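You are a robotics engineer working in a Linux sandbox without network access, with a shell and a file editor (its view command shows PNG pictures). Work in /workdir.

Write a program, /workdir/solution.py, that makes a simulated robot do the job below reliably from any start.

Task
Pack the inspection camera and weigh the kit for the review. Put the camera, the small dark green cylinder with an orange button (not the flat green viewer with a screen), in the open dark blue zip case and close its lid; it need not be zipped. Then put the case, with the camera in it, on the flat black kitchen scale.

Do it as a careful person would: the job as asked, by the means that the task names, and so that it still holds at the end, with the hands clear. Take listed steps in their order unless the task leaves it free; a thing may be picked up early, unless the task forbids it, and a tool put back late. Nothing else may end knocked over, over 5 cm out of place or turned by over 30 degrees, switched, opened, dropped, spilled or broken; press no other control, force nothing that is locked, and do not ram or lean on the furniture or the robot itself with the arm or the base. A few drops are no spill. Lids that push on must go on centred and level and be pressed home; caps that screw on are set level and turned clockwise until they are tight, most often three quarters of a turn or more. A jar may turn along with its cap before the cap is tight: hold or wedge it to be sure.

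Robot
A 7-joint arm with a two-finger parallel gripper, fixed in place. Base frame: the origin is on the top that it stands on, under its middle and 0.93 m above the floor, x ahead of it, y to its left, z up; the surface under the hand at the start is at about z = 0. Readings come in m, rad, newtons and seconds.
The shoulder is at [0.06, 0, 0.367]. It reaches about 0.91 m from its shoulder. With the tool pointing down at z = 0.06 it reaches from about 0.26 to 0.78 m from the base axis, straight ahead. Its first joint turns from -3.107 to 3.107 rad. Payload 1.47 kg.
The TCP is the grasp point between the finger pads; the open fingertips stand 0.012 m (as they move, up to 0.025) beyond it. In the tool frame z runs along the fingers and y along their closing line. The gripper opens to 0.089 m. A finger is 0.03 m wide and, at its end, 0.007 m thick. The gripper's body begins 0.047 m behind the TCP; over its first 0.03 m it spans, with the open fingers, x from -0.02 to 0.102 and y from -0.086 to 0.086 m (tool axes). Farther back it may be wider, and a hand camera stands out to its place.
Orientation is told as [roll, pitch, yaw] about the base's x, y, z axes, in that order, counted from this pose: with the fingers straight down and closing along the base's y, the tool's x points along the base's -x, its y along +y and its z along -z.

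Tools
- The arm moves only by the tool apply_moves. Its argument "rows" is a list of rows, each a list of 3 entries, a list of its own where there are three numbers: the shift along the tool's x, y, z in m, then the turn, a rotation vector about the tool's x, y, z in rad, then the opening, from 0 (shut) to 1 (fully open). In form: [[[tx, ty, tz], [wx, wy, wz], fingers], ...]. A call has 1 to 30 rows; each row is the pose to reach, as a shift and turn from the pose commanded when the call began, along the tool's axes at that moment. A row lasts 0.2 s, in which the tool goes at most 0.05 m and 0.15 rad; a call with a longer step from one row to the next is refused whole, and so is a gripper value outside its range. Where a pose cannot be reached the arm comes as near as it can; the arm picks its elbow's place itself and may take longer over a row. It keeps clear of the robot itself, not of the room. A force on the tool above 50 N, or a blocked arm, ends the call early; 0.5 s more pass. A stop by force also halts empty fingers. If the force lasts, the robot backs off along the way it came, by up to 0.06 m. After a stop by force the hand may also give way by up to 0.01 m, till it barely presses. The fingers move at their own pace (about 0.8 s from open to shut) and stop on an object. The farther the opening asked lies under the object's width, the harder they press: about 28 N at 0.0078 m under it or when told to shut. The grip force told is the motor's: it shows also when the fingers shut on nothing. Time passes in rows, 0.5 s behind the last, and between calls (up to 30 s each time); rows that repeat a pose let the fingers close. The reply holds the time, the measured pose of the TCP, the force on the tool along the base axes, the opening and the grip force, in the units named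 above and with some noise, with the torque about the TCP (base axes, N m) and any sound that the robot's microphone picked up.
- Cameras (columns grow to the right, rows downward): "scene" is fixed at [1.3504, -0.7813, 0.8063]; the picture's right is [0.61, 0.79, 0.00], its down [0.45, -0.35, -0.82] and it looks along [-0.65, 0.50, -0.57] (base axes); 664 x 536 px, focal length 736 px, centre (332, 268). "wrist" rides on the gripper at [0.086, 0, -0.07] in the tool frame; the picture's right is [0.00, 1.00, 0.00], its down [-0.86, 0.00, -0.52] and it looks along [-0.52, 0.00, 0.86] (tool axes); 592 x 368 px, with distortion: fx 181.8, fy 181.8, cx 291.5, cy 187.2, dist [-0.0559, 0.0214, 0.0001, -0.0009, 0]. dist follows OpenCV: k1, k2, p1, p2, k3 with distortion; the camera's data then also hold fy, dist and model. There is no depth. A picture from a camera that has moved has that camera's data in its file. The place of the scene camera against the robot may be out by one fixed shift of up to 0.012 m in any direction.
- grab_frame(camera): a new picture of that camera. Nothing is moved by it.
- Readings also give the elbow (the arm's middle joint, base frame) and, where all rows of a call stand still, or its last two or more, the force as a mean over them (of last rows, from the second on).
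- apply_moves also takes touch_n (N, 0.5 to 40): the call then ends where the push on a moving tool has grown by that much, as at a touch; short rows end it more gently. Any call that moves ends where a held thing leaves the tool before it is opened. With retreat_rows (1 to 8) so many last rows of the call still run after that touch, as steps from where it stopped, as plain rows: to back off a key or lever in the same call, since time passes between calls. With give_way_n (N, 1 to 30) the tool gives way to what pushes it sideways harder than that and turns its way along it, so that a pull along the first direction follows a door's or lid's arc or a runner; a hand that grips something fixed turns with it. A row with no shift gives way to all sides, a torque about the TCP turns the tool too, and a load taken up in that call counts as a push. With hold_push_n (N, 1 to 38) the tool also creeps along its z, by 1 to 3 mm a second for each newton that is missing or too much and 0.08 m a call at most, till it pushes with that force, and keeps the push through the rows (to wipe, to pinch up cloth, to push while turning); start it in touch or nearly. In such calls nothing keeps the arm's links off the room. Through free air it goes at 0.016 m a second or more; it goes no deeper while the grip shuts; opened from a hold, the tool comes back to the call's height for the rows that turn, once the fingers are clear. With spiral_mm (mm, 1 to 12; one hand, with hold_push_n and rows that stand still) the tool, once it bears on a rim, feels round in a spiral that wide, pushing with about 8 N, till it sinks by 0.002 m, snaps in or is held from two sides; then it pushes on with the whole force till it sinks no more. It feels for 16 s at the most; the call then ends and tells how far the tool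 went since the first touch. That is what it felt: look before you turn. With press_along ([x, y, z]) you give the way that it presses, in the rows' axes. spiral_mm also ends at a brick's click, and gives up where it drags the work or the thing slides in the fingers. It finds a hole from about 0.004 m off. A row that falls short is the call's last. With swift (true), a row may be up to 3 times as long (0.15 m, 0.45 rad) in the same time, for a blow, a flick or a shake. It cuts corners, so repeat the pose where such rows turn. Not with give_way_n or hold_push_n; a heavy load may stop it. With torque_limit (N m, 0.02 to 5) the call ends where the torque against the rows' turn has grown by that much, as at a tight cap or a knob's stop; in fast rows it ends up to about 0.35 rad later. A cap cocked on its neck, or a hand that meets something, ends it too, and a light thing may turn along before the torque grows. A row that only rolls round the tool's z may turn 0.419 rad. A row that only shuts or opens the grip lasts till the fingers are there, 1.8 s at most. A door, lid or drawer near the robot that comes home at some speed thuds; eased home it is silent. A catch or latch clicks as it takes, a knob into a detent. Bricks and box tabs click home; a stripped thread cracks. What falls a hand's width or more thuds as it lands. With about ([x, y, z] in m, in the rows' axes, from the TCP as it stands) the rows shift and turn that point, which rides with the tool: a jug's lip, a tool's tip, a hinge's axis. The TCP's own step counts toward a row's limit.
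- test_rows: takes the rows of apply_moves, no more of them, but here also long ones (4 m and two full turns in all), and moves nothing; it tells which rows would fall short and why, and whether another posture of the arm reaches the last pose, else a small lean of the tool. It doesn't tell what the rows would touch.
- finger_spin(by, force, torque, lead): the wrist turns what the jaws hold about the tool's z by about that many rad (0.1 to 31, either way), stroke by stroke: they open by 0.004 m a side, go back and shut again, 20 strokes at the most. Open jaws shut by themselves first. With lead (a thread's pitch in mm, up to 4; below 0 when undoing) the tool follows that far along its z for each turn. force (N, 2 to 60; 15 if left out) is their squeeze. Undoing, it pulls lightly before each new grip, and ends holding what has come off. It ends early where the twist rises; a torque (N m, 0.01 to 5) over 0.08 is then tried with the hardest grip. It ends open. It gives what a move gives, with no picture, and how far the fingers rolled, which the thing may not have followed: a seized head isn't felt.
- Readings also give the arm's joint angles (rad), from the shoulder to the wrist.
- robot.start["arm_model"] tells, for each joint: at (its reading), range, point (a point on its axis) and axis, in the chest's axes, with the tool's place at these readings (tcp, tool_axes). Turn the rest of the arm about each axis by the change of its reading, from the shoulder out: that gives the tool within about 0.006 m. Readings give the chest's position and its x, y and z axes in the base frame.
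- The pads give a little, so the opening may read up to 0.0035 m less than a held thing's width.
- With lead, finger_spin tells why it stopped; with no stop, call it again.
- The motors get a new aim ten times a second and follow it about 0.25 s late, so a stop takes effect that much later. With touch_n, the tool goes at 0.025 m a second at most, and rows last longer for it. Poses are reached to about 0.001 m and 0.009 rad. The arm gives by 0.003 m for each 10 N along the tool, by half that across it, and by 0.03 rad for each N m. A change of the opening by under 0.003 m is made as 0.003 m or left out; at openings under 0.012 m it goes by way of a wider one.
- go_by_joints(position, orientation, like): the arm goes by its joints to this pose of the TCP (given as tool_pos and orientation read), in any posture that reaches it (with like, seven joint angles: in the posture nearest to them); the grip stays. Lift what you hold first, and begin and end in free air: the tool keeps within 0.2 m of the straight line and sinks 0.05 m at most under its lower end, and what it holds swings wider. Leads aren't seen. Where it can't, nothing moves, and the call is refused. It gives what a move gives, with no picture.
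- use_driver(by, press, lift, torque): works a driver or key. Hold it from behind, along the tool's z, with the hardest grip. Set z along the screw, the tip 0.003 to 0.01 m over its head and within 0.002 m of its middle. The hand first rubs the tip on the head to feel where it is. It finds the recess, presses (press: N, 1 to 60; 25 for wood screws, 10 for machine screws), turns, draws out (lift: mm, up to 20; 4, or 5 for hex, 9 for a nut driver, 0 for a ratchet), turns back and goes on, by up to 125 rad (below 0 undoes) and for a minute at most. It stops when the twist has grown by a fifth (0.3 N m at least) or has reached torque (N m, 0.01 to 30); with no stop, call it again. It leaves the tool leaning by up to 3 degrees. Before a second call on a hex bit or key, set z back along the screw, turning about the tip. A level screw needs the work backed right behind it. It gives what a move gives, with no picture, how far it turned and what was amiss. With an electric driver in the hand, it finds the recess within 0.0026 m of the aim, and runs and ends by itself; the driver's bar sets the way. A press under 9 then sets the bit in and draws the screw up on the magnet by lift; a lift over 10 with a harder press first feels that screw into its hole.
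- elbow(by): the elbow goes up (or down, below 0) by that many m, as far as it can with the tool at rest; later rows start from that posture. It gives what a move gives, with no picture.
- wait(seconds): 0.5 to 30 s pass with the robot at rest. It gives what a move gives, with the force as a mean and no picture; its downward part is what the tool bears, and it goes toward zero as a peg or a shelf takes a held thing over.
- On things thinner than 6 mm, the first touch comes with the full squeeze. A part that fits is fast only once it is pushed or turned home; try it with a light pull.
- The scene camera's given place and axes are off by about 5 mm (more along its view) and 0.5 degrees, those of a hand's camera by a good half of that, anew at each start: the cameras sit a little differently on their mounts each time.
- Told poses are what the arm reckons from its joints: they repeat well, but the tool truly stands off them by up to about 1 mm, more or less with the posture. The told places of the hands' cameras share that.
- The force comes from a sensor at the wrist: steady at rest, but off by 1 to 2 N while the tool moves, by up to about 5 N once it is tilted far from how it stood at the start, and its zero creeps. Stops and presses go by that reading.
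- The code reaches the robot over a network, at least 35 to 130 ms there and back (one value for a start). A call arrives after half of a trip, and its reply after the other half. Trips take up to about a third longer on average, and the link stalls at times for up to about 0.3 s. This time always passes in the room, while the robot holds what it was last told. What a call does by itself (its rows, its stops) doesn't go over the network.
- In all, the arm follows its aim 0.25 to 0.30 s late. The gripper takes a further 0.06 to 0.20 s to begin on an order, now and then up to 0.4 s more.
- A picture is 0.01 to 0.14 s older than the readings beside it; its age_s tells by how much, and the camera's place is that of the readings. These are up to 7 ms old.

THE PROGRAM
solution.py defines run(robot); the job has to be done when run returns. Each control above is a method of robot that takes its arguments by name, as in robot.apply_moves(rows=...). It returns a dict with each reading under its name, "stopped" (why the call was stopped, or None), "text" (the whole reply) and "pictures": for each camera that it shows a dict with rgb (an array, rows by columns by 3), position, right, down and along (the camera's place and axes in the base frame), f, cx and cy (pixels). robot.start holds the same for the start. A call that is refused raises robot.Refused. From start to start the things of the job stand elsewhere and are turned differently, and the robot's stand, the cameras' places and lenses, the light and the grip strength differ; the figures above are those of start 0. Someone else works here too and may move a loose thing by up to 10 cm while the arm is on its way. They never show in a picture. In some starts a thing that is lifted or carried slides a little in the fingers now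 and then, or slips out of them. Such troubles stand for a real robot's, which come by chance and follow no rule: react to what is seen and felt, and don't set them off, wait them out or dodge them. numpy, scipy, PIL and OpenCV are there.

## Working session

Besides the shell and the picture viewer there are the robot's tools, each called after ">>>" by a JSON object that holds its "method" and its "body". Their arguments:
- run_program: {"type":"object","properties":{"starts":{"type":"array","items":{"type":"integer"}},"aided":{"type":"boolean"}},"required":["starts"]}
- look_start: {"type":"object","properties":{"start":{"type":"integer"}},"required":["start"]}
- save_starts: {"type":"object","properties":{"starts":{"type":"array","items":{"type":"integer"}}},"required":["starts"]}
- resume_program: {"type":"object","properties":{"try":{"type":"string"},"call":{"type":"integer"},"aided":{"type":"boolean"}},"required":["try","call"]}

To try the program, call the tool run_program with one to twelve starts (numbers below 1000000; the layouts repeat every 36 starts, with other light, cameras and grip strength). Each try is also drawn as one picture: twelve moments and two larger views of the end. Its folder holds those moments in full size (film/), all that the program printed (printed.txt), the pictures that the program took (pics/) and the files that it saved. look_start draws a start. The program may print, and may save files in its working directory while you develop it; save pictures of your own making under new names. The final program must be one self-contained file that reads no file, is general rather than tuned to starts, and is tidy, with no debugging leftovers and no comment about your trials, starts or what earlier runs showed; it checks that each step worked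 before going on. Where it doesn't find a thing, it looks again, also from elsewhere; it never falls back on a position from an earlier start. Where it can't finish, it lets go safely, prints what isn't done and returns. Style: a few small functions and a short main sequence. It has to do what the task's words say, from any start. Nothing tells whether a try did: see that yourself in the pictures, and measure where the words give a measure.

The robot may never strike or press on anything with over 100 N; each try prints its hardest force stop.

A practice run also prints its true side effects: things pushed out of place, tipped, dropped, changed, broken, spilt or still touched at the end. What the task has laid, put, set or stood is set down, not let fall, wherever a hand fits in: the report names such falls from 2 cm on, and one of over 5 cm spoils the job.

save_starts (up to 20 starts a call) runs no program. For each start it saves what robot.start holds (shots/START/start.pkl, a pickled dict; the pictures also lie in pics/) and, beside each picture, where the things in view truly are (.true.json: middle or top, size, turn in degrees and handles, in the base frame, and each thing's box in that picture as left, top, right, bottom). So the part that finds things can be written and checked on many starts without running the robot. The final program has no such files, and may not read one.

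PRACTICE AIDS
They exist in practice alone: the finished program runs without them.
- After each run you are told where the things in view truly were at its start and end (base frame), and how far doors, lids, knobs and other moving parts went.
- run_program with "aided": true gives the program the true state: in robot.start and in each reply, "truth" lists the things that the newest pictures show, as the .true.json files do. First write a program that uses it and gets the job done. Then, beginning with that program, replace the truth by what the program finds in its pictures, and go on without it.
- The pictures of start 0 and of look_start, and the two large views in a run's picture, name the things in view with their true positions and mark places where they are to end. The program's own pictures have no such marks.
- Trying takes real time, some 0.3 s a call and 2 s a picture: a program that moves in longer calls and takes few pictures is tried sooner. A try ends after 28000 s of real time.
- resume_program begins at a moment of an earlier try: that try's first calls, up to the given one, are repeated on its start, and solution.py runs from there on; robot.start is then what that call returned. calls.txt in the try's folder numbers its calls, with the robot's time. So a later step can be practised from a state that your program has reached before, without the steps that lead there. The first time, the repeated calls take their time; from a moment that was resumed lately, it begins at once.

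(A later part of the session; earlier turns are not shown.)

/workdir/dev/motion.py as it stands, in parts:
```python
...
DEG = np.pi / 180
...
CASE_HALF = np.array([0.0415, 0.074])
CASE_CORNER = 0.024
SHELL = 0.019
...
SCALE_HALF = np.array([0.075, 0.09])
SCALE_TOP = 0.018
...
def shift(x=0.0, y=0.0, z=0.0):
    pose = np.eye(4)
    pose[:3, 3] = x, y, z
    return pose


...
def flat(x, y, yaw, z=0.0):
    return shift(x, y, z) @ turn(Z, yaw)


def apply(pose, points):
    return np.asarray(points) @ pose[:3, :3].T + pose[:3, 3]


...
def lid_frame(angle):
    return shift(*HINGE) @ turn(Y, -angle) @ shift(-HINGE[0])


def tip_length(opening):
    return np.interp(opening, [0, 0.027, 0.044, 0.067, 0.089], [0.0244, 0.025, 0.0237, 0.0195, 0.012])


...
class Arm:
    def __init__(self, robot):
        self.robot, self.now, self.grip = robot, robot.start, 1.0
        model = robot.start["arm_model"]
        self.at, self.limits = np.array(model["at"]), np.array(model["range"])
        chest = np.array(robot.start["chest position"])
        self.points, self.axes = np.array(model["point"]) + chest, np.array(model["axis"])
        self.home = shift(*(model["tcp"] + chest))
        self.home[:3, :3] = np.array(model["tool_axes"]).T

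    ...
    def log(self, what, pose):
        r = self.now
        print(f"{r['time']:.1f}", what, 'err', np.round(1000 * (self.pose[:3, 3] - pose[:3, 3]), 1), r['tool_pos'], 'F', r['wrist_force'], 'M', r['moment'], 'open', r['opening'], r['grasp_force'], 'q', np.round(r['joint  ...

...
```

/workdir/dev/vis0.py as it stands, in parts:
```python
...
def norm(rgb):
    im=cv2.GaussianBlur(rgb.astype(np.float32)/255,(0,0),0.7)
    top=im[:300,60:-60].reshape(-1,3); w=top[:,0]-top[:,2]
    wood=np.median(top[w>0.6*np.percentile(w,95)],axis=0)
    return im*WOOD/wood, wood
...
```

View /workdir/dev/a.png

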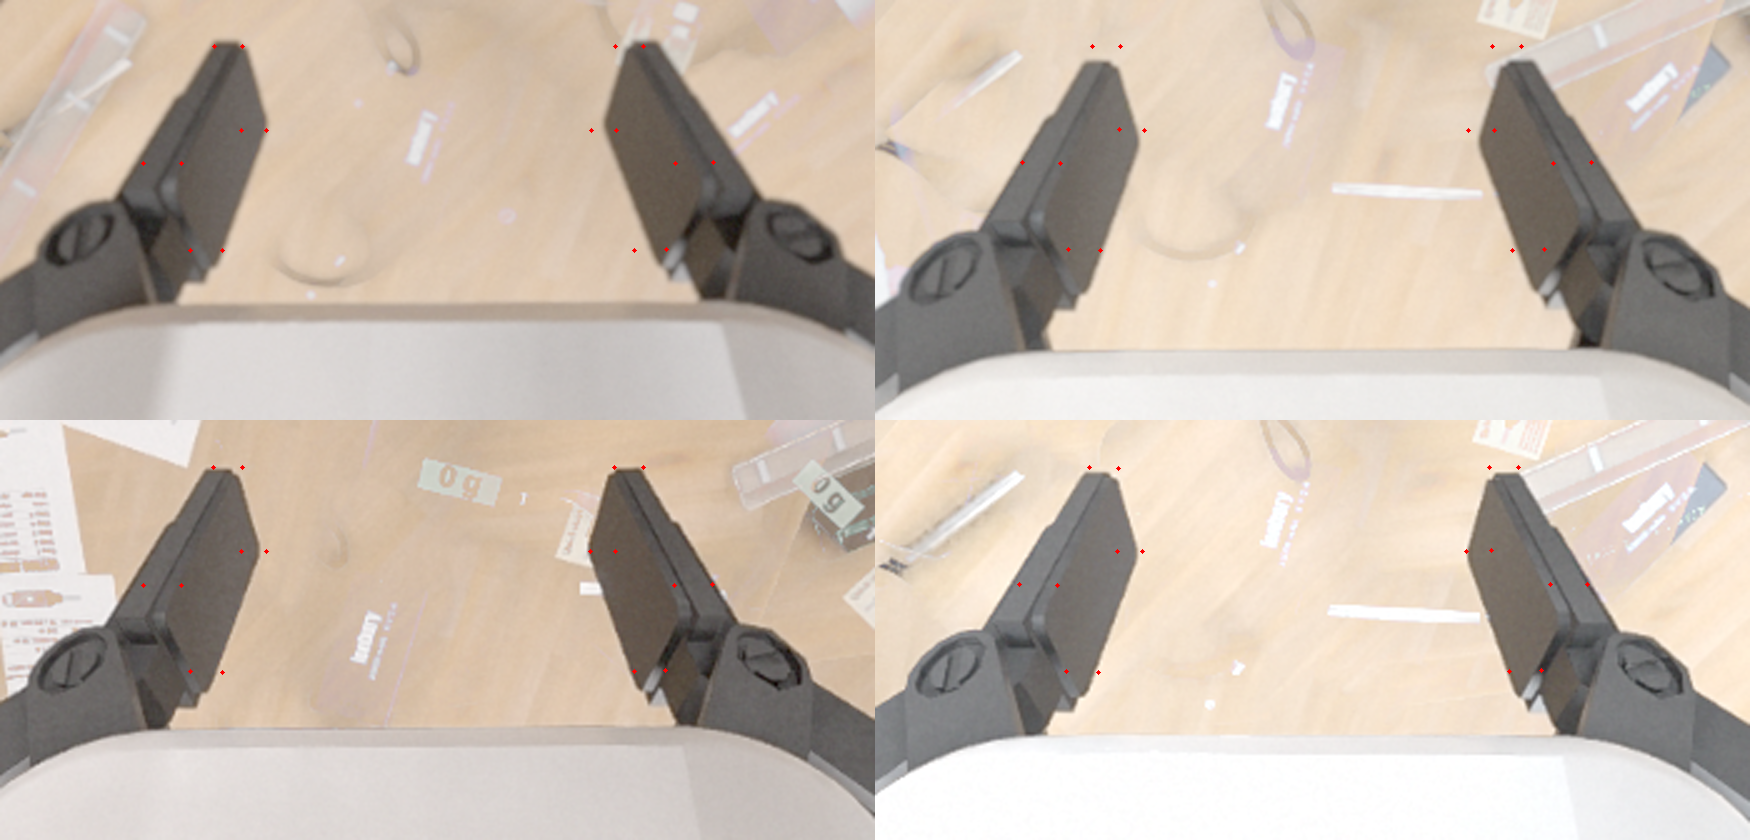

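```bash
cd /workdir; cat > dev/vision.py <<'E'
WOOD = np.array([0.85, 0.67, 0.49], np.float32)


def ramp(value, low, high):
    return np.clip((value - low) / (high - low), 0, 1)


def slab(half, corner, profile, grow, count=48):
    """Level rings round a rounded box, grown by `grow`; `profile` lists (height, inset)."""
    arc = np.linspace(0, 2 * np.pi, 400, endpoint=False) + 0.001
    normal = np.stack([np.cos(arc), np.sin(arc)], 1)
    rim = np.sign(normal) * (np.array(half) - corner) + corner * normal
    run = np.r_[0, np.cumsum(np.linalg.norm(np.diff(rim, axis=0), axis=1))]
    at = (np.arange(count) + 0.5) / count * 4 * run[100]
    rim, normal = (np.stack([np.interp(at, run, column) for column in curve.T], 1) for curve in (rim, normal))
    middle = np.mean([height for height, _ in profile])
    return np.array([np.c_[rim + (grow - inset) * normal, np.full(count, height + 0.5 * grow * np.sign(height - middle))]
                     for height, inset in profile])


def patch(half_x, half_y, z, x=0.0, y=0.0):
    """A grid of points on a level rectangle."""
    return np.array([(x + u * half_x, y + v * half_y, z) for u in np.linspace(-1, 1, 5) for v in np.linspace(-1, 1, 5)])


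class View:
    def __init__(self, picture, pose, opening, held=None):
        self.pose = pose
        self.lens = np.array([[picture["f"], 0, picture["cx"]], [0, picture["fy"], picture["cy"]], [0, 0, 1]])
        self.camera = shift(*picture["position"])
        self.camera[:3, :3] = np.array([picture["right"], picture["down"], picture["along"]]).T
        rgb = cv2.GaussianBlur(picture["rgb"].astype(np.float32) / 255, (0, 0), 0.6)
        maps = cv2.initUndistortRectifyMap(self.lens, np.array(picture["dist"], float), None, self.lens, rgb.shape[1::-1], cv2.CV_32FC1)
        rgb = cv2.remap(rgb, *maps, cv2.INTER_LINEAR, borderMode=cv2.BORDER_REPLICATE)
        colours = rgb[:300, 60:-60].reshape(-1, 3)
        warmth = colours[:, 0] - colours[:, 2]
        self.rgb = rgb * WOOD / np.median(colours[warmth >= 0.6 * np.percentile(warmth, 95)], axis=0)
        r, g, b = self.rgb.transpose(2, 0, 1)
        self.cues = {
            "warm": (r - 0.8 * b) / 0.12,
            "not green": (r - g) / 0.05,
            "bright": r / 0.3,
            "green": ramp(g - np.maximum(r, b), 0, 0.02),
            "navy": ramp(b - np.maximum(r, g), -0.01, 0.01) * ramp(r, 0.42, 0.3),
            "black": ramp(np.abs(r - b) - 0.2 * r, 0.04, 0.01) * ramp(r, 0.9, 0.7),
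            "display": ramp(g - np.maximum(r, b), -0.02, 0.01) * ramp(g, 0.3, 0.45),
        }
        self.opening, self.held = opening, held

    def hide_hand(self):
        half, tip = self.opening / 2, tip_length(self.opening)
        parts = [[(x, side * (half + y), tip + z) for x in (-0.018, 0.018)
                  for y, z in ((-0.003, 0.003), (0.01, 0.003), (-0.003, -0.06), (0.045, -0.06))] for side in (-1, 1)]
        hidden = np.zeros(self.rgb.shape[:2], np.uint8)
        hidden[305:] = 1
        for part in parts + ([] if self.held is None else [self.held]):
            cv2.fillConvexPoly(hidden, cv2.convexHull(self.pixels(apply(self.pose, part)).astype(np.int32)), 1)
        for cue in self.cues.values():
            cue[hidden > 0] = np.nan

    def pixels(self, points):
        rays = (points - self.camera[:3, 3]) @ (self.lens @ self.camera[:3, :3].T).T
        return (rays[..., :2] / np.maximum(rays[..., 2:], 1e-3)).astype(np.float32)

    def sample(self, cue, frames, points):
        placed = points.reshape(-1, 3) @ frames[:, :3, :3].transpose(0, 2, 1) + frames[:, None, :3, 3]
        values = cv2.remap(self.cues[cue], self.pixels(placed), None, cv2.INTER_LINEAR, borderValue=np.nan)
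        return values.reshape(len(frames), *points.shape[:-1])

    def edge(self, cue, frames, rings, grow):
        outer, inner = (self.sample(cue, frames, rings(g)).max(axis=1) for g in (grow, -grow))
        return np.tanh(outer - inner)


def climb(score, guess, units, start=0.008):
    """Pattern search, from coarse to fine; `score(tries, grow)` rates many guesses at once."""
    stencil = np.array(list(itertools.product((0, -1, 1), repeat=len(guess)))) * units
    reach = start
    while reach > 0.0002:
        for _ in range(10):
            tries = guess + 0.5 * reach * stencil
            best = np.argmax(score(tries, max(reach, 0.0015)))
            guess = tries[best]
            if best == 0:
                break
        reach /= 2
    return guess


def finger_outline(grow):
    corners = np.array([(0.015, 0.0514, -0.002), (0.015, 0.0514, 0.012), (0.015, 0.0444, 0.012), (-0.015, 0.0444, 0.012), (-0.015, 0.0444, -0.02)])
    outward = np.array([(0, 1, 0), (0.7, 1, 0.7), (0.7, -1, 0.7), (0, -1, 0), (0, -1, 0)])
    corners = corners + 0.6 * grow * outward
    line = np.vstack([np.linspace(a, b, 10)[2:-2] for a, b in zip(corners, corners[1:])])
    return np.vstack([line, line * (1, -1, 1)])[None]


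def mount_error(views):
    """How far the hand camera sits off its told place (tool axes), from the outline of the open fingers."""
    view = copy.copy(views[0])
    view.cues = {"bright": np.max([v.rgb[..., 0] for v in views], axis=0) / 0.6}

    def score(tries, grow):
        return np.nansum(view.edge("bright", np.array([view.pose @ shift(*-t) for t in tries]), finger_outline, grow), axis=1)
    grid = 0.002 * np.array(list(itertools.product(range(-4, 5), repeat=3)))
    return climb(score, grid[np.argmax(score(grid, 0.003))], np.ones(3), 0.003)
E
cat > dev/data.py <<'E'
import sys,pickle,glob,copy; sys.path.insert(0,'/workdir/dev')
from motion import *
exec(open('/workdir/dev/vision.py').read())
RUNS=['004_start6','006_start0','006_start21','006_start33','007_start33','007_start10']
def load(run): return [l for l in pickle.load(open(f'/workdir/runs/{run}/log.pkl','rb')) if l['cam']=='wrist']
def mk(l,mount=np.zeros(3)):
    v=View(l['pic'],l['pose'],l['opening']); v.camera[:3,3]+=l['pose'][:3,:3]@mount; v.hide_hand(); return v
def tp(l,n):
    x=l['known'][n]; return np.array([*x['centre'][:2],x['yaw']*DEG])
E
cat > dev/t1.py <<'E'
from data import *
import time
for run in RUNS:
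    L=load(run); V=[mk(l) for l in L if l['opening']>0.087]
    t=time.time()
    print(run,len(V),(mount_error(V[:3])*1000).round(2),(mount_error(V)*1000).round(2),[(mount_error([v])*1000).round(1).tolist() for v in V[:3]],time.time()-t)
E
cd dev; python t1.py
```

```text
004_start6 9 [-3.25 -1.81  1.81] [-3.44 -1.81  1.63] [[-3.3, -1.6, 1.8], [-3.8, -2.4, 2.2], [-3.3, -1.6, 2.0]] 0.05026888847351074
006_start0 9 [-0.38 -0.56  4.94] [-0.19 -0.56  4.94] [[-0.4, -0.6, 4.9], [-0.8, -0.6, 5.6], [-0.8, -0.4, 5.2]] 0.04417228698730469
006_start21 9 [-1.81  1.63  5.81] [-1.81  1.63  5.81] [[-1.8, 1.6, 5.8], [-1.8, 1.1, 6.0], [-2.6, 0.4, 6.6]] 0.04158902168273926
006_start33 9 [-0.38  1.25  0.75] [-0.38  1.25  0.75] [[-0.4, 1.2, 0.8], [-0.2, 1.6, 1.3], [-0.8, 1.2, 1.4]] 0.03837871551513672
007_start33 16 [-0.38  1.25  0.75] [-0.56  1.25  0.75] [[-0.4, 1.2, 0.8], [-0.2, 1.6, 1.3], [-0.8, 1.2, 1.4]] 0.05680036544799805
007_start10 15 [0.   0.56 1.44] [0.   0.56 1.44] [[0.2, 0.4, 1.2], [0.4, 0.8, 1.6], [0.6, 0.6, 1.6]] 0.04709029197692871
```

```bash
cd /workdir; cat >> dev/vision.py <<'E'


def frames_of(tries, z):
    frames = np.tile(shift(z=z), (len(tries), 1, 1))
    frames[:, :2, 3] = tries[:, :2]
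    cos, sin = np.cos(tries[:, 2]), np.sin(tries[:, 2])
    frames[:, 0, 0], frames[:, 0, 1], frames[:, 1, 0], frames[:, 1, 1] = cos, -sin, sin, cos
    return frames


def shape(half, corner, profile, count=48):
    return functools.lru_cache(None)(lambda grow: slab(half, corner, profile, grow, count))


TRAY = shape(CASE_HALF, CASE_CORNER, [(0, 0.004), (0.005, 0), (SHELL, 0)])
LID = shape(CASE_HALF, CASE_CORNER, [(0, 0), (0.015, 0), (0.02, 0.004)])
SHUT = shape(CASE_HALF + (0.0007, 0), CASE_CORNER, [(0, 0.004), (0.005, 0), (0.035, 0), (0.04, 0.004)])
SCALE = shape(SCALE_HALF, 0.02, [(0.002, 0), (SCALE_TOP, 0)])
ROUND = [(0.013 + 0.013 * np.sin(a), 0.013 - 0.013 * np.cos(a)) for a in (-0.6, 0, 0.6)]
BODY = shape((0.034, 0.013), 0.005, ROUND, 32)
SLEEVE = shape((0.023, 0.013), 0.005, ROUND, 32)


def open_case(view, frames, tries, grow):
    angles, which = np.unique(tries[:, 3], return_inverse=True)
    lids = frames @ np.array([lid_frame(a) for a in angles])[which]
    face = patch(0.028, 0.055, 0.01)
    return ([view.edge("warm", frames, TRAY, grow), view.edge("warm", lids, LID, grow)],
            [view.sample("navy", frames, face), view.sample("navy", lids, face)])


def shut_case(view, frames, tries, grow):
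    return [view.edge("warm", frames @ shift(-0.0007), SHUT, grow)], [view.sample("navy", frames, patch(0.028, 0.055, 0.04))]


def scale(view, frames, tries, grow):
    return ([view.edge("warm", frames, SCALE, grow)],
            [view.sample("black", frames, patch(0.06, 0.05, SCALE_TOP, y=0.02)), view.sample("display", frames, patch(0.022, 0.008, SCALE_TOP, y=-0.065))])


def camera(view, frames, tries, grow):
    return ([view.edge("warm", frames, BODY, grow), view.edge("not green", frames, SLEEVE, grow)],
            [view.sample("green", frames, patch(0.018, 0.008, 0.022))])


def rate(view, model, tries, z, grow):
    """Per guess: outline contrast, colour match and the share of the outline that is in sight."""
    edges, fills = model(view, frames_of(tries, z), tries, grow)
    edges = np.hstack(edges)
    colour = np.prod([(np.nansum(f, axis=1) + 0.5) / (np.isfinite(f).sum(axis=1) + 1) for f in fills], axis=0) ** (1 / len(fills))
    return np.nansum(edges, axis=1) / edges.shape[1], colour, np.isfinite(edges).mean(axis=1)


def search(view, model, cue, z, near, radius, lids=((),), coarse=0.008, keep=6):
    span = np.arange(-radius, radius + 1e-6, coarse)
    spots = np.array([(near[0] + u, near[1] + v) for u in span for v in span if np.hypot(u, v) <= radius])
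    spots = spots[np.nan_to_num(view.sample(cue, frames_of(np.c_[spots, 0 * spots[:, 0]], z), patch(0.012, 0.012, 0.02))).mean(axis=1) > (0.2 if cue == 'green' else 0.5)]
    if not len(spots):
        return []
    tries = np.array([(*spot, yaw, *lid) for spot in spots for yaw in np.arange(0, 360, 12) * DEG for lid in lids])
    scores = np.concatenate([np.prod(rate(view, model, part, z, coarse)[:2], axis=0) for part in np.array_split(tries, len(tries) // 2000 + 1)])
    units = np.array([1, 1, 15, 15])[:tries.shape[1]]
    found = []
    for _ in range(keep):
        guess = tries[np.argmax(scores)]
        apart = (tries - guess)[:, :3]
        scores[(np.hypot(*apart[:, :2].T) < 0.03) & (np.cos(apart[:, 2]) > 0.85)] = -1
        best = climb(lambda t, grow: rate(view, model, t, z, grow)[0], guess, units, coarse)
        contrast, colour, seen = (r[0] for r in rate(view, model, best[None], z, 0.003))
        found.append((contrast * colour, contrast / max(seen, 0.01), colour, seen, best))
    return sorted(found, key=lambda f: -f[0])
E
sed -i 's/^import sys,pickle,glob,copy;/import sys,pickle,glob,copy,functools;/' dev/data.py
cat > dev/t2.py <<'E'
from data import *
import time
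what=sys.argv[1]
np.set_printoptions(suppress=True,precision=2,linewidth=200)
for run in RUNS:
    L=load(run); m=mount_error([mk(l) for l in L if l['opening']>0.087][:3])
    shut=False
    for l in L:
        shut|=l['tag']=='shut'
        if l['tag'] in('tolerance','lifted','over scale','grip at'): continue
        t=time.time(); z=0
        if what=='open':
            if shut or l['tag'] in('cam hover','cam held'): continue
            a=(open_case,'navy'); T=np.r_[tp(l,'zip case'),l['known']['zip case lid']['now']*DEG]; kw=dict(lids=[(115*DEG,)],coarse=0.01); per=360
        if what=='shut':
            if not shut: continue
            a=(shut_case,'navy'); T=tp(l,'zip case'); kw=dict(coarse=0.01); per=180; z=l['known']['zip case']['foot_top_z'][0]
        if what=='scale':
            if l['tag'] in('cam hover','cam held'): continue
            a=(scale,'black'); T=tp(l,'kitchen scale'); kw=dict(coarse=0.012); per=360
        if what=='cam':
            if l['tag'] not in('survey','cam hover','dropped'): continue
            a=(camera,'green'); T=tp(l,'inspection camera'); T[:2]-=0.005*np.array([np.cos(T[2]),np.sin(T[2])]); kw=dict(coarse=0.005); per=180; z=l['known']['inspection camera']['foot_top_z'][0]
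        v=mk(l,m); F=search(v,*a,z,(0.55,-0.1),0.55,**kw)
        s=f"{run[4:]:8}{l['tag']:11}"
        good=None; bad=None
        for f in F:
            e=f[-1]-T; e[:2]=1000*flat(0,0,-T[2])[:2,:2]@e[:2]; e[2:]/=DEG; e[2]=(e[2]+per/2)%per-per/2
            if np.hypot(*e[:2])<20 and abs(e[2])<20: good=good or f"OK {np.array(f[:4])} {e.round(1)}"
            else: bad=bad or f"| {np.array(f[:4])} {e.round(0)}"
        print(s,good,bad,f"{time.time()-t:.0f}s")
E
cd dev; python t2.py open; python t2.py shut
```

```text
start6  survey      OK [0.43 0.5  0.94 0.92] [ 1.5  3.3  0.6 -2.7] | [0.4  0.49 0.89 0.91] [-17.  24. -77. -37.] 1s
start6  survey      OK [0.51 0.57 0.89 1.  ] [-0.7  0.7  0.3 -3.8] | [0.34 0.41 0.84 1.  ] [ -86.   -6. -177.   56.] 1s
start6  survey      OK [0.34 0.48 0.84 0.85] [-3.   0.4 -3.1  4.4] | [0.56 0.71 0.87 0.91] [-27. -27.  83. -81.] 1s
start6  cam at      None | [0.06 0.65 0.26 0.39] [ 287. -309.   -3.   21.] 0s
start6  drop hover  None | [0.26 0.44 0.81 0.75] [-64.   1. 162. -70.] 0s
start6  drop at     OK [0.09 0.34 0.53 0.49] [-19.7  -1.7   6.8  -3.5] | [0.26 0.51 0.64 0.8 ] [-31. -29.  82. -77.] 0s
start6  dropped     OK [0.26 0.52 0.58 0.88] [ 3.6 -1.1 -0.   1.2] | [0.27 0.49 0.58 0.95] [-81.  -0. 179.  62.] 0s
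start6  shut hover  None | [0.46 0.6  0.89 0.86] [-34. 313.  91.  24.] 0s
start0  survey      OK [0.18 0.86 0.63 0.33] [-19.1  -2.7  11.6 -39.1] | [0.33 0.96 0.83 0.42] [255. -64.  -7.  -3.] 0s
start0  survey      OK [0.5  0.55 0.9  1.  ] [ 1.3 -0.9  0.6  0.1] | [0.57 0.65 0.87 1.  ] [-18. -29.  71. -61.] 1s
start0  survey      OK [0.47 0.57 0.84 1.  ] [ 0.2  1.4  0.9 -1.1] | [0.23 0.79 0.48 0.61] [256. -79.  -8. -28.] 0s
start0  drop hover  None | [0.33 0.73 0.56 0.81] [258. -58.  -4. -15.] 1s
start0  dropped     None | [0.34 0.78 0.59 0.74] [257. -56.  -7. -19.] 0s
start0  shut hover  OK [0.28 0.65 0.66 0.65] [-1.4  1.1 -0.6 -0.3] | [0.28 0.9  0.66 0.48] [263. -56.   4.  19.] 0s
start21 survey      None | [0.24 0.39 0.76 0.81] [-233.   44. -163.   -1.] 0s
start21 survey      OK [0.45 0.51 0.88 1.  ] [-7.1  2.6 -5.7 -1.5] | [0.33 0.5  0.67 1.  ] [-30.  23. -51. -27.] 0s
start21 survey      OK [0.53 0.57 0.94 1.  ] [ 1.   2.  -0.7 -3. ] | [0.37 0.4  0.93 1.  ] [-87.  11. 175.  57.] 1s
start21 drop hover  None | [0.41 0.74 0.86 0.65] [-253.   61.  178.  -13.] 1s
start21 dropped     None | [0.39 0.75 0.8  0.65] [-254.   60.  175.  -15.] 1s
start21 shut hover  None | [0.08 0.31 0.4  0.65] [-45.   8. -65. -32.] 0s
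start33 survey      None | [0.42 0.75 0.68 0.83] [124. 327.  97.  -9.] 0s
start33 survey      None | [0.42 0.62 0.71 0.96] [  -2.   32. -174.  -21.] 1s
start33 survey      OK [0.45 0.49 0.92 1.  ] [-0.8 -0.7 -0.4 -4.4] | [0.59 0.69 0.86 1.  ] [  -2.   -2. -177.  -52.] 1s
start33 drop hover  OK [0.24 0.45 0.74 0.71] [ 0.4  1.6 -1.3 -0.5] | [0.35 0.42 0.86 0.96] [-32.  15. -95. -30.] 0s
start33 dropped     None | [0.26 0.32 0.86 0.94] [-119.  -43. -135.   12.] 0s
start33 shut hover  None None 0s
start33 survey      None | [0.42 0.75 0.68 0.83] [124. 327.  97.  -9.] 0s
start33 survey      None | [0.42 0.62 0.71 0.96] [  -2.   32. -174.  -21.] 1s
start33 survey      OK [0.45 0.49 0.92 1.  ] [-0.8 -0.7 -0.4 -4.4] | [0.59 0.69 0.86 1.  ] [  -2.   -2. -177.  -52.] 1s
start33 drop hover  None | [0.36 0.43 0.84 1.  ] [-31. -20.  89. -57.] 1s
start33 dropped     None | [0.31 0.36 0.86 1.  ] [-115.   47.  134.   24.] 0s
start33 shut hover  OK [0.37 0.51 0.8  0.9 ] [-0.1 -0.1  1.  -2.2] | [0.23 0.31 0.77 0.99] [-44.  60.  98.  28.] 1s
start10 survey      None | [0.29 0.96 0.75 0.4 ] [-16. 309.  88.  -3.] 0s
start10 survey      OK [0.44 0.51 0.9  0.97] [ 0.4  1.4  0.3 -2.6] | [0.3  0.36 0.83 1.  ] [-105.  -19. -143.  -45.] 1s
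start10 survey      OK [0.5  0.56 0.88 1.  ] [ 0.1 -1.9  0.2 -3.3] | [0.3  0.37 0.8  1.  ] [ -78.   -5. -178.   18.] 1s
start10 drop hover  None | [0.24 0.4  0.83 0.73] [-101.    4.  173.   -9.] 0s
start10 dropped     None | [0.26 0.34 0.77 1.  ] [-64.   2. 156. -62.] 0s
start10 shut hover  None | [0.38 0.76 0.55 0.9 ] [-14. 312.  93.   8.] 1s
start6  shut        OK [0.93 0.99 0.94 1.  ] [1.1 0.8 0.6] None 0s
start6  grip hover  OK [0.93 0.99 0.94 1.  ] [ 2.8 -2.3  0.8] None 0s
start6  grip near   OK [0.94 0.97 0.97 1.  ] [-1.5 -2.5  1.2] | [0.3  0.5  0.61 1.  ] [ 34. -30. -87.] 0s
start6  gripped     OK [0.32 0.91 0.86 0.42] [ 1.3  0.1 -3. ] | [0.25 0.57 0.89 0.48] [-19. -13.  40.] 0s
start6  on scale    OK [0.29 0.78 0.84 0.44] [13.8 -1.3  1. ] | [0.33 0.7  0.66 0.71] [ 24. -32. -90.] 0s
start6  end         OK [0.73 0.78 0.94 1.  ] [ 1.  -1.5 -1.3] | [0.51 0.62 0.82 1.  ] [-12.  -1. -20.] 0s
start0  shut        OK [0.96 0.97 0.98 1.  ] [-3.4  0.5  0.3] None 0s
start0  grip hover  OK [0.95 0.98 0.97 1.  ] [-1.8  1.2  1.5] None 0s
start0  grip near   OK [0.7  0.99 0.94 0.75] [ 1.6 -0.5  1.4] | [0.27 0.45 0.6  1.  ] [-33.  27. -85.] 0s
start0  end         OK [0.82 0.87 0.94 1.  ] [0.3 0.2 2. ] | [0.45 0.56 0.79 1.  ] [19. -1. 22.] 0s
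start21 shut        OK [0.79 0.99 0.98 0.81] [-2.9  1.8  1.4] | [0.26 0.71 0.65 0.56] [32. 32. 89.] 0s
start21 grip hover  OK [0.94 0.99 0.95 1.  ] [-2.   0.6  0.4] None 0s
start21 grip near   OK [0.77 0.99 0.98 0.79] [-2.5  1.3 -0.1] | [0.3  0.52 0.6  0.98] [-34. -27.  88.] 0s
start21 end         OK [0.74 0.76 0.98 1.  ] [-4.4 -0.3 -1.2] | [0.5  0.61 0.82 1.  ] [-16.   2. -20.] 0s
start33 shut        None | [0.25 0.44 0.57 1.  ] [-26.  43.  -6.] 0s
start33 grip hover  None | [0.59 0.85 0.87 0.79] [-95.  18.  -1.] 0s
start33 grip near   None | [0.5  0.58 0.87 1.  ] [-85.  38.  75.] 0s
start33 end         None | [0.56 0.59 0.96 1.  ] [433. 147. -35.] 0s
start33 shut        OK [0.83 0.92 0.94 0.96] [-0.2 -0.1  0.6] | [0.35 0.71 0.91 0.54] [-26. -36. -80.] 0s
start33 grip hover  OK [0.89 0.95 0.94 1.  ] [ 1.3 -0.5  0.9] None 0s
start33 grip near   OK [0.72 0.97 0.94 0.79] [1.2 0.  1.1] | [0.28 0.48 0.6  0.98] [32. 27. 88.] 0s
start33 end         OK [0.68 0.69 0.98 1.  ] [-4.   0.2  0.5] | [0.41 0.52 0.81 0.98] [16. -2. 20.] 0s
start10 shut        OK [0.92 0.98 0.94 1.  ] [1.1 0.2 0.3] | [0.31 0.56 0.55 1.  ] [ 33. -26. -83.] 0s
start10 grip hover  OK [0.94 0.98 0.96 1.  ] [-2.4 -2.1  0.3] None 0s
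start10 grip near   OK [0.95 0.97 0.97 1.  ] [-3.  -2.2  0.7] | [0.41 0.67 0.85 0.71] [-13.  -6.  21.] 0s
```

```bash
cd /workdir; python - <<'E'
s=open('dev/vision.py').read()
s=s.replace('''    def sample(self, cue, frames, points):
        placed = points.reshape(-1, 3) @ frames[:, :3, :3].transpose(0, 2, 1) + frames[:, None, :3, 3]
        values = cv2.remap(self.cues[cue], self.pixels(placed), None, cv2.INTER_LINEAR, borderValue=np.nan)
''','''    def sample(self, cue, frames, points):
        values = cv2.remap(self.cues[cue], self.pixels(placed(frames, points)), None, cv2.INTER_LINEAR, borderValue=np.nan)
''')
s=s.replace('''def climb(''','''    def behind(self, shells, frames, rings):
        """Which outline points have every ring point in line with a half of the case."""
        back = np.linalg.inv(shells)
        points, eye = placed(back @ frames, rings), placed(back, self.camera[:3, 3])
        covered = False
        for z in (0.003, SHELL):
            rise = points[..., 2:] - eye[..., 2:]
            met = eye + (points - eye) * (z - eye[..., 2:]) / np.where(np.abs(rise) < 1e-6, 1e-6, rise)
            covered = covered | (outside_shell(met) < 0)
        return covered.reshape(len(frames), *rings.shape[:-1]).all(axis=1)


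def placed(frames, points):
    return points.reshape(-1, 3) @ frames[:, :3, :3].transpose(0, 2, 1) + frames[:, None, :3, 3]


def outside_shell(points):
    beyond = np.maximum(np.abs(points[..., :2]) - CASE_HALF + CASE_CORNER, 0)
    return np.hypot(beyond[..., 0], beyond[..., 1]) - CASE_CORNER


def climb(''').replace('''return np.tanh(outer - inner)


    def behind''','''return np.tanh(outer - inner)

    def behind''')
s=s.replace('''    return ([view.edge("warm", frames, TRAY, grow), view.edge("warm", lids, LID, grow)],
            [view.sample("navy", frames, face), view.sample("navy", lids, face)])''','''    edges = [np.ma.array(view.edge("warm", own, rings, grow), mask=view.behind(other, own, rings(grow)))
             for own, other, rings in ((frames, lids, TRAY), (lids, frames, LID))]
    return edges, [view.sample("navy", frames, face), view.sample("navy", lids, face)]''')
s=s.replace('''    edges = np.hstack(edges)
''','''    edges = np.ma.hstack(edges)
    seen = np.isfinite(edges).mean(axis=1).data
    contrast = np.ma.where(np.isfinite(edges), edges, 0.4).mean(axis=1).data
''').replace('''return np.nansum(edges, axis=1) / edges.shape[1], colour, np.isfinite(edges).mean(axis=1)''','return contrast, colour, seen').replace('contrast / max(seen, 0.01)','(contrast - 0.4 * (1 - seen)) / max(seen, 0.01)')
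open('dev/vision.py','w').write(s)
E
cd dev; sed -i "s/'006_start33',//" data.py; python t2.py open
```

```text
start6  survey      OK [0.46 0.5  0.94 0.92] [ 1.5  3.3  0.6 -2.7] | [0.55 0.81 0.95 0.45] [  -6.    6. -170.  -15.] 1s
start6  survey      OK [0.51 0.57 0.89 1.  ] [-0.7  0.7  0.3 -3.8] | [0.36 0.95 0.44 0.77] [-24. 310.  93. -31.] 1s
start6  survey      OK [0.42 0.48 0.88 0.85] [ 1.5 -0.1  1.2 -4. ] | [0.48 0.59 0.85 0.88] [-22. -12.  79. -22.] 1s
start6  cam at      None | [0.16 0.61 0.37 0.17] [ 288. -305.   33.    9.] 1s
start6  drop hover  None | [0.46 0.71 0.75 0.7 ] [-92.   0. 176. -41.] 1s
start6  drop at     None | [0.4  0.66 0.78 0.44] [-91.   1. 176.  -7.] 1s
start6  dropped     OK [0.29 0.52 0.58 0.88] [ 3.6 -1.1 -0.1  1.7] | [0.26 0.39 0.67 1.  ] [-88.  24. 144. -12.] 1s
start6  shut hover  None | [0.6  0.89 0.81 0.71] [-33. 312.  94.  -9.] 1s
start0  survey      OK [0.45 0.9  0.73 0.43] [-12.6  -3.    8.5 -24.2] | [0.55 0.98 0.79 0.51] [257. -62.  -7.  -3.] 1s
start0  survey      OK [0.5  0.55 0.9  1.  ] [ 1.3 -1.1  0.6  0.1] | [0.59 0.7  0.84 1.  ] [-15. -23.  67. -34.] 1s
start0  survey      OK [0.45 0.52 0.86 1.  ] [-5.8  1.5  1.3 -8.2] | [0.32 0.95 0.42 0.65] [258. -69.  -7. -29.] 1s
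start0  drop hover  None | [0.45 0.63 0.93 0.36] [361. -76. -14.   3.] 1s
start0  dropped     None | [0.44 0.88 0.6  0.69] [256. -63.  -5. -23.] 1s
start0  shut hover  OK [0.42 0.75 0.67 0.64] [-1.6  1.4  0.2 -1.3] | [0.47 0.91 0.67 0.6 ] [266. -56.   3.  20.] 1s
start21 survey      None | [0.53 0.93 0.88 0.39] [   5.    4. -169.  -25.] 1s
start21 survey      OK [0.48 0.57 0.84 1.  ] [ -8.8   3.3 -10.8 -16. ] | [0.4  0.56 0.71 1.  ] [-29.  19. -49. -27.] 1s
start21 survey      OK [0.53 0.57 0.94 1.  ] [ 1.   2.  -0.7 -3. ] | [0.41 0.96 0.48 0.81] [-257.   47.  175.  -37.] 2s
start21 drop hover  None | [0.58 0.96 0.75 0.67] [-254.   58.  179.  -16.] 1s
start21 dropped     None | [0.58 0.97 0.74 0.69] [-255.   57.  179.  -15.] 1s
start21 shut hover  None | [0.31 0.94 0.69 0.09] [  -8.    7. -160.    0.] 1s
start33 survey      None | [0.54 0.9  0.68 0.78] [123. 327.  97. -10.] 1s
start33 survey      None | [0.55 0.74 0.78 0.89] [  -2.    8. -179.  -27.] 1s
start33 survey      OK [0.45 0.49 0.92 1.  ] [-0.8 -0.7 -0.4 -4.4] | [0.54 0.61 0.88 1.  ] [ -10.   -1. -173.  -32.] 2s
start33 drop hover  None | [0.53 0.66 0.92 0.71] [-90.  -0. 176. -41.] 1s
start33 dropped     None | [0.49 0.56 0.89 0.9 ] [-98.  -2. 179. -40.] 1s
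start33 shut hover  OK [0.3  0.41 0.73 0.66] [ 11.3   0.4  10.2 -11. ] | [0.26 0.6  0.58 0.26] [-45. -41. 106.  -0.] 1s
start10 survey      OK [0.34 0.95 0.69 0.17] [ -6.5   0.8 -15.6  -0.5] | [0.51 0.79 0.92 0.39] [-29.   1. 104. -24.] 1s
start10 survey      OK [0.45 0.51 0.9  0.97] [ 0.3  1.3  0.3 -1.8] | [0.65 0.69 0.95 1.  ] [-27.  23. -80. -51.] 1s
start10 survey      OK [0.5  0.56 0.88 1.  ] [ 0.1 -1.9  0.2 -3.3] | [0.34 0.96 0.43 0.68] [ -5. 308.  89. -31.] 1s
start10 drop hover  None | [0.49 0.69 0.79 0.72] [-94.   1. 173. -40.] 1s
start10 dropped     None | [0.33 0.67 0.5  1.  ] [-20.  -3. 179. -51.] 1s
start10 shut hover  None | [0.53 0.93 0.62 0.86] [ -9. 317.  89.  24.] 1s
```

```bash
cd /workdir/dev; cat > t3.py <<'E'
from data import *
out=[]
for run,k in (('004_start6',2),('006_start0',2),('006_start21',2),('007_start33',2),('007_start10',2),('007_start10',5)):
    L=load(run); m=mount_error([mk(l) for l in L if l['opening']>0.087][:3]); l=L[k]; v=mk(l,m)
    T=np.r_[tp(l,'zip case'),l['known']['zip case lid']['now']*DEG]
    F=frames_of(T[None],0); lid=F@lid_frame(T[3])
    E,_=open_case(v,F,T[None],0.003)
    c=v.pixels(apply(F[0],[[-0.03,0,0.02]]))[0].astype(int); S=3.5; x0,y0=max(c[0]-85,0),max(c[1]-85,0)
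    im=cv2.resize((np.clip(v.rgb[y0:y0+170,x0:x0+170,::-1],0,1)**0.7*255).astype('u1'),None,fx=S,fy=S,interpolation=cv2.INTER_CUBIC)
    for e,f,R in zip(E,(F,lid),(TRAY,LID)):
        P=(v.pixels(apply(f[0],R(0)))-(x0,y0)+.5)*S
        for ring in P:
            for p,q in zip(ring,e[0]): cv2.circle(im,tuple(p.astype(int)),2,(255,0,0) if q is np.ma.masked else (255,255,255) if np.isnan(q) else (0,255*max(q,0),255*(1-max(q,0))),-1)
    out.append(im)
cv2.imwrite('a.png',np.vstack([np.hstack(out[:3]),np.hstack(out[3:])]))
E
python t3.py
```

```text
Traceback (most recent call last):
  File "/workdir/dev/t3.py", line 13, in <module>
    for p,q in zip(ring,e[0]): cv2.circle(im,tuple(p.astype(int)),2,(255,0,0) if q is np.ma.masked else (255,255,255) if np.isnan(q) else (0,255*max(q,0),255*(1-max(q,0))),-1)
                               ~~~~~~~~~~^^^^^^^^^^^^^^^^^^^^^^^^^^^^^^^^^^^^^^^^^^^^^^^^^^^^^^^^^^^^^^^^^^^^^^^^^^^^^^^^^^^^^^^^^^^^^^^^^^^^^^^^^^^^^^^^^^^^^^^^^^^^^^^^^^^^^^
cv2.error: OpenCV(4.12.0) :-1: error: (-5:Bad argument) in function 'circle'
> Overload resolution failed:
>  - Scalar value for argument 'color' is not numeric
>  - Scalar value for argument 'color' is not numeric
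```

View /workdir/dev/a.png

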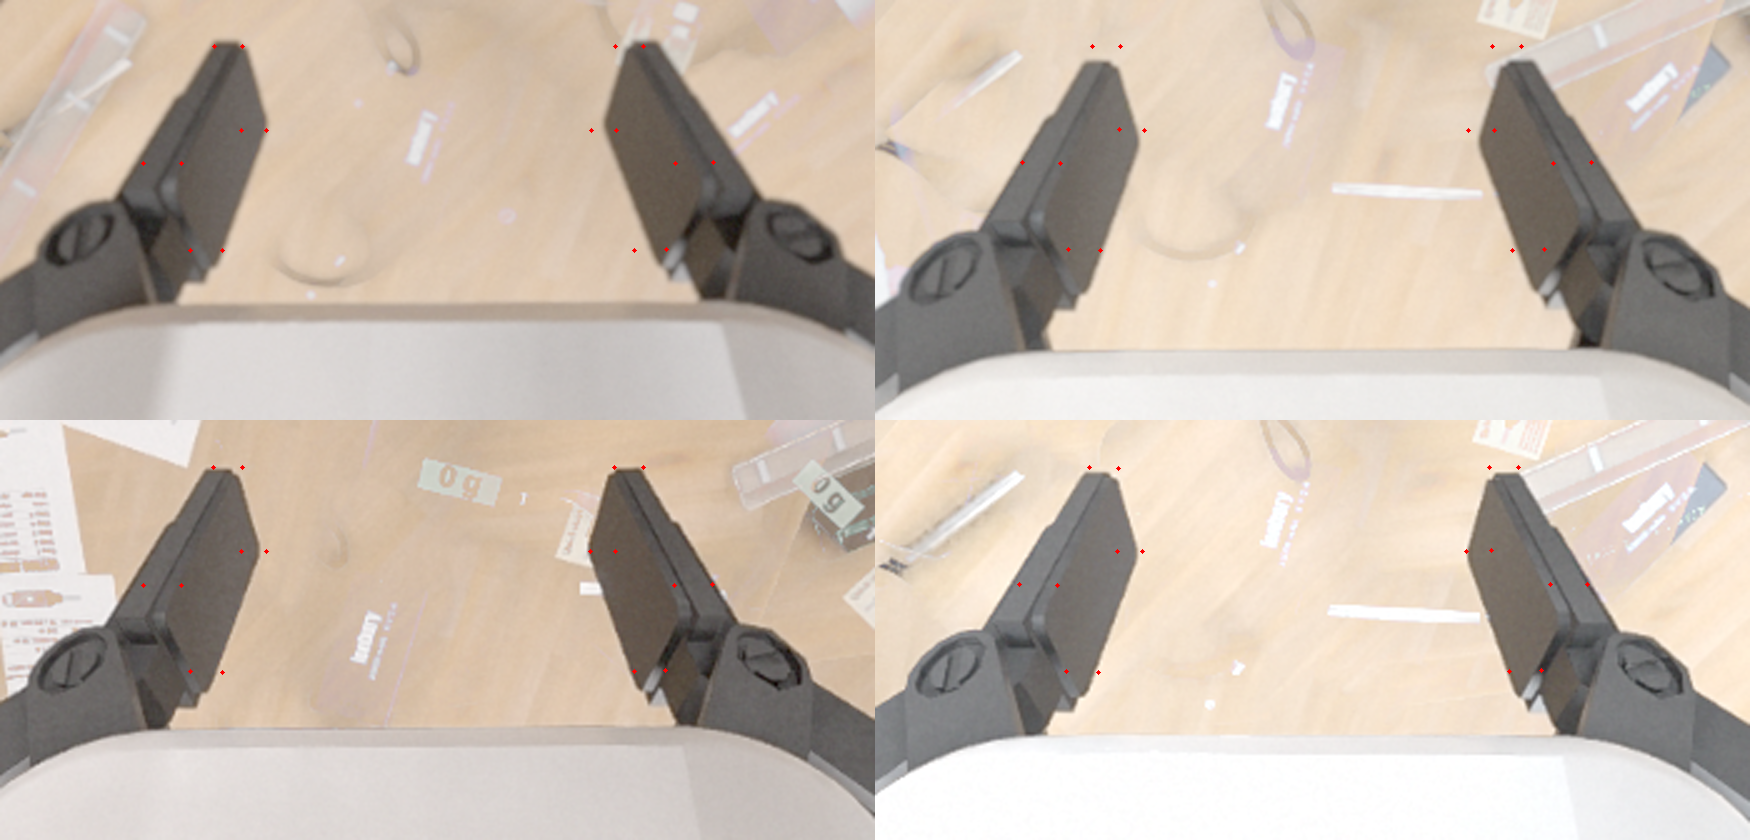

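```bash
cd /workdir/dev; sed -i 's/(0,255\*max(q,0),255\*(1-max(q,0)))/(0,int(255*max(q,0)),int(255*(1-max(q,0))))/' t3.py; rm a.png; python t3.py
```

```text
(no output)
```

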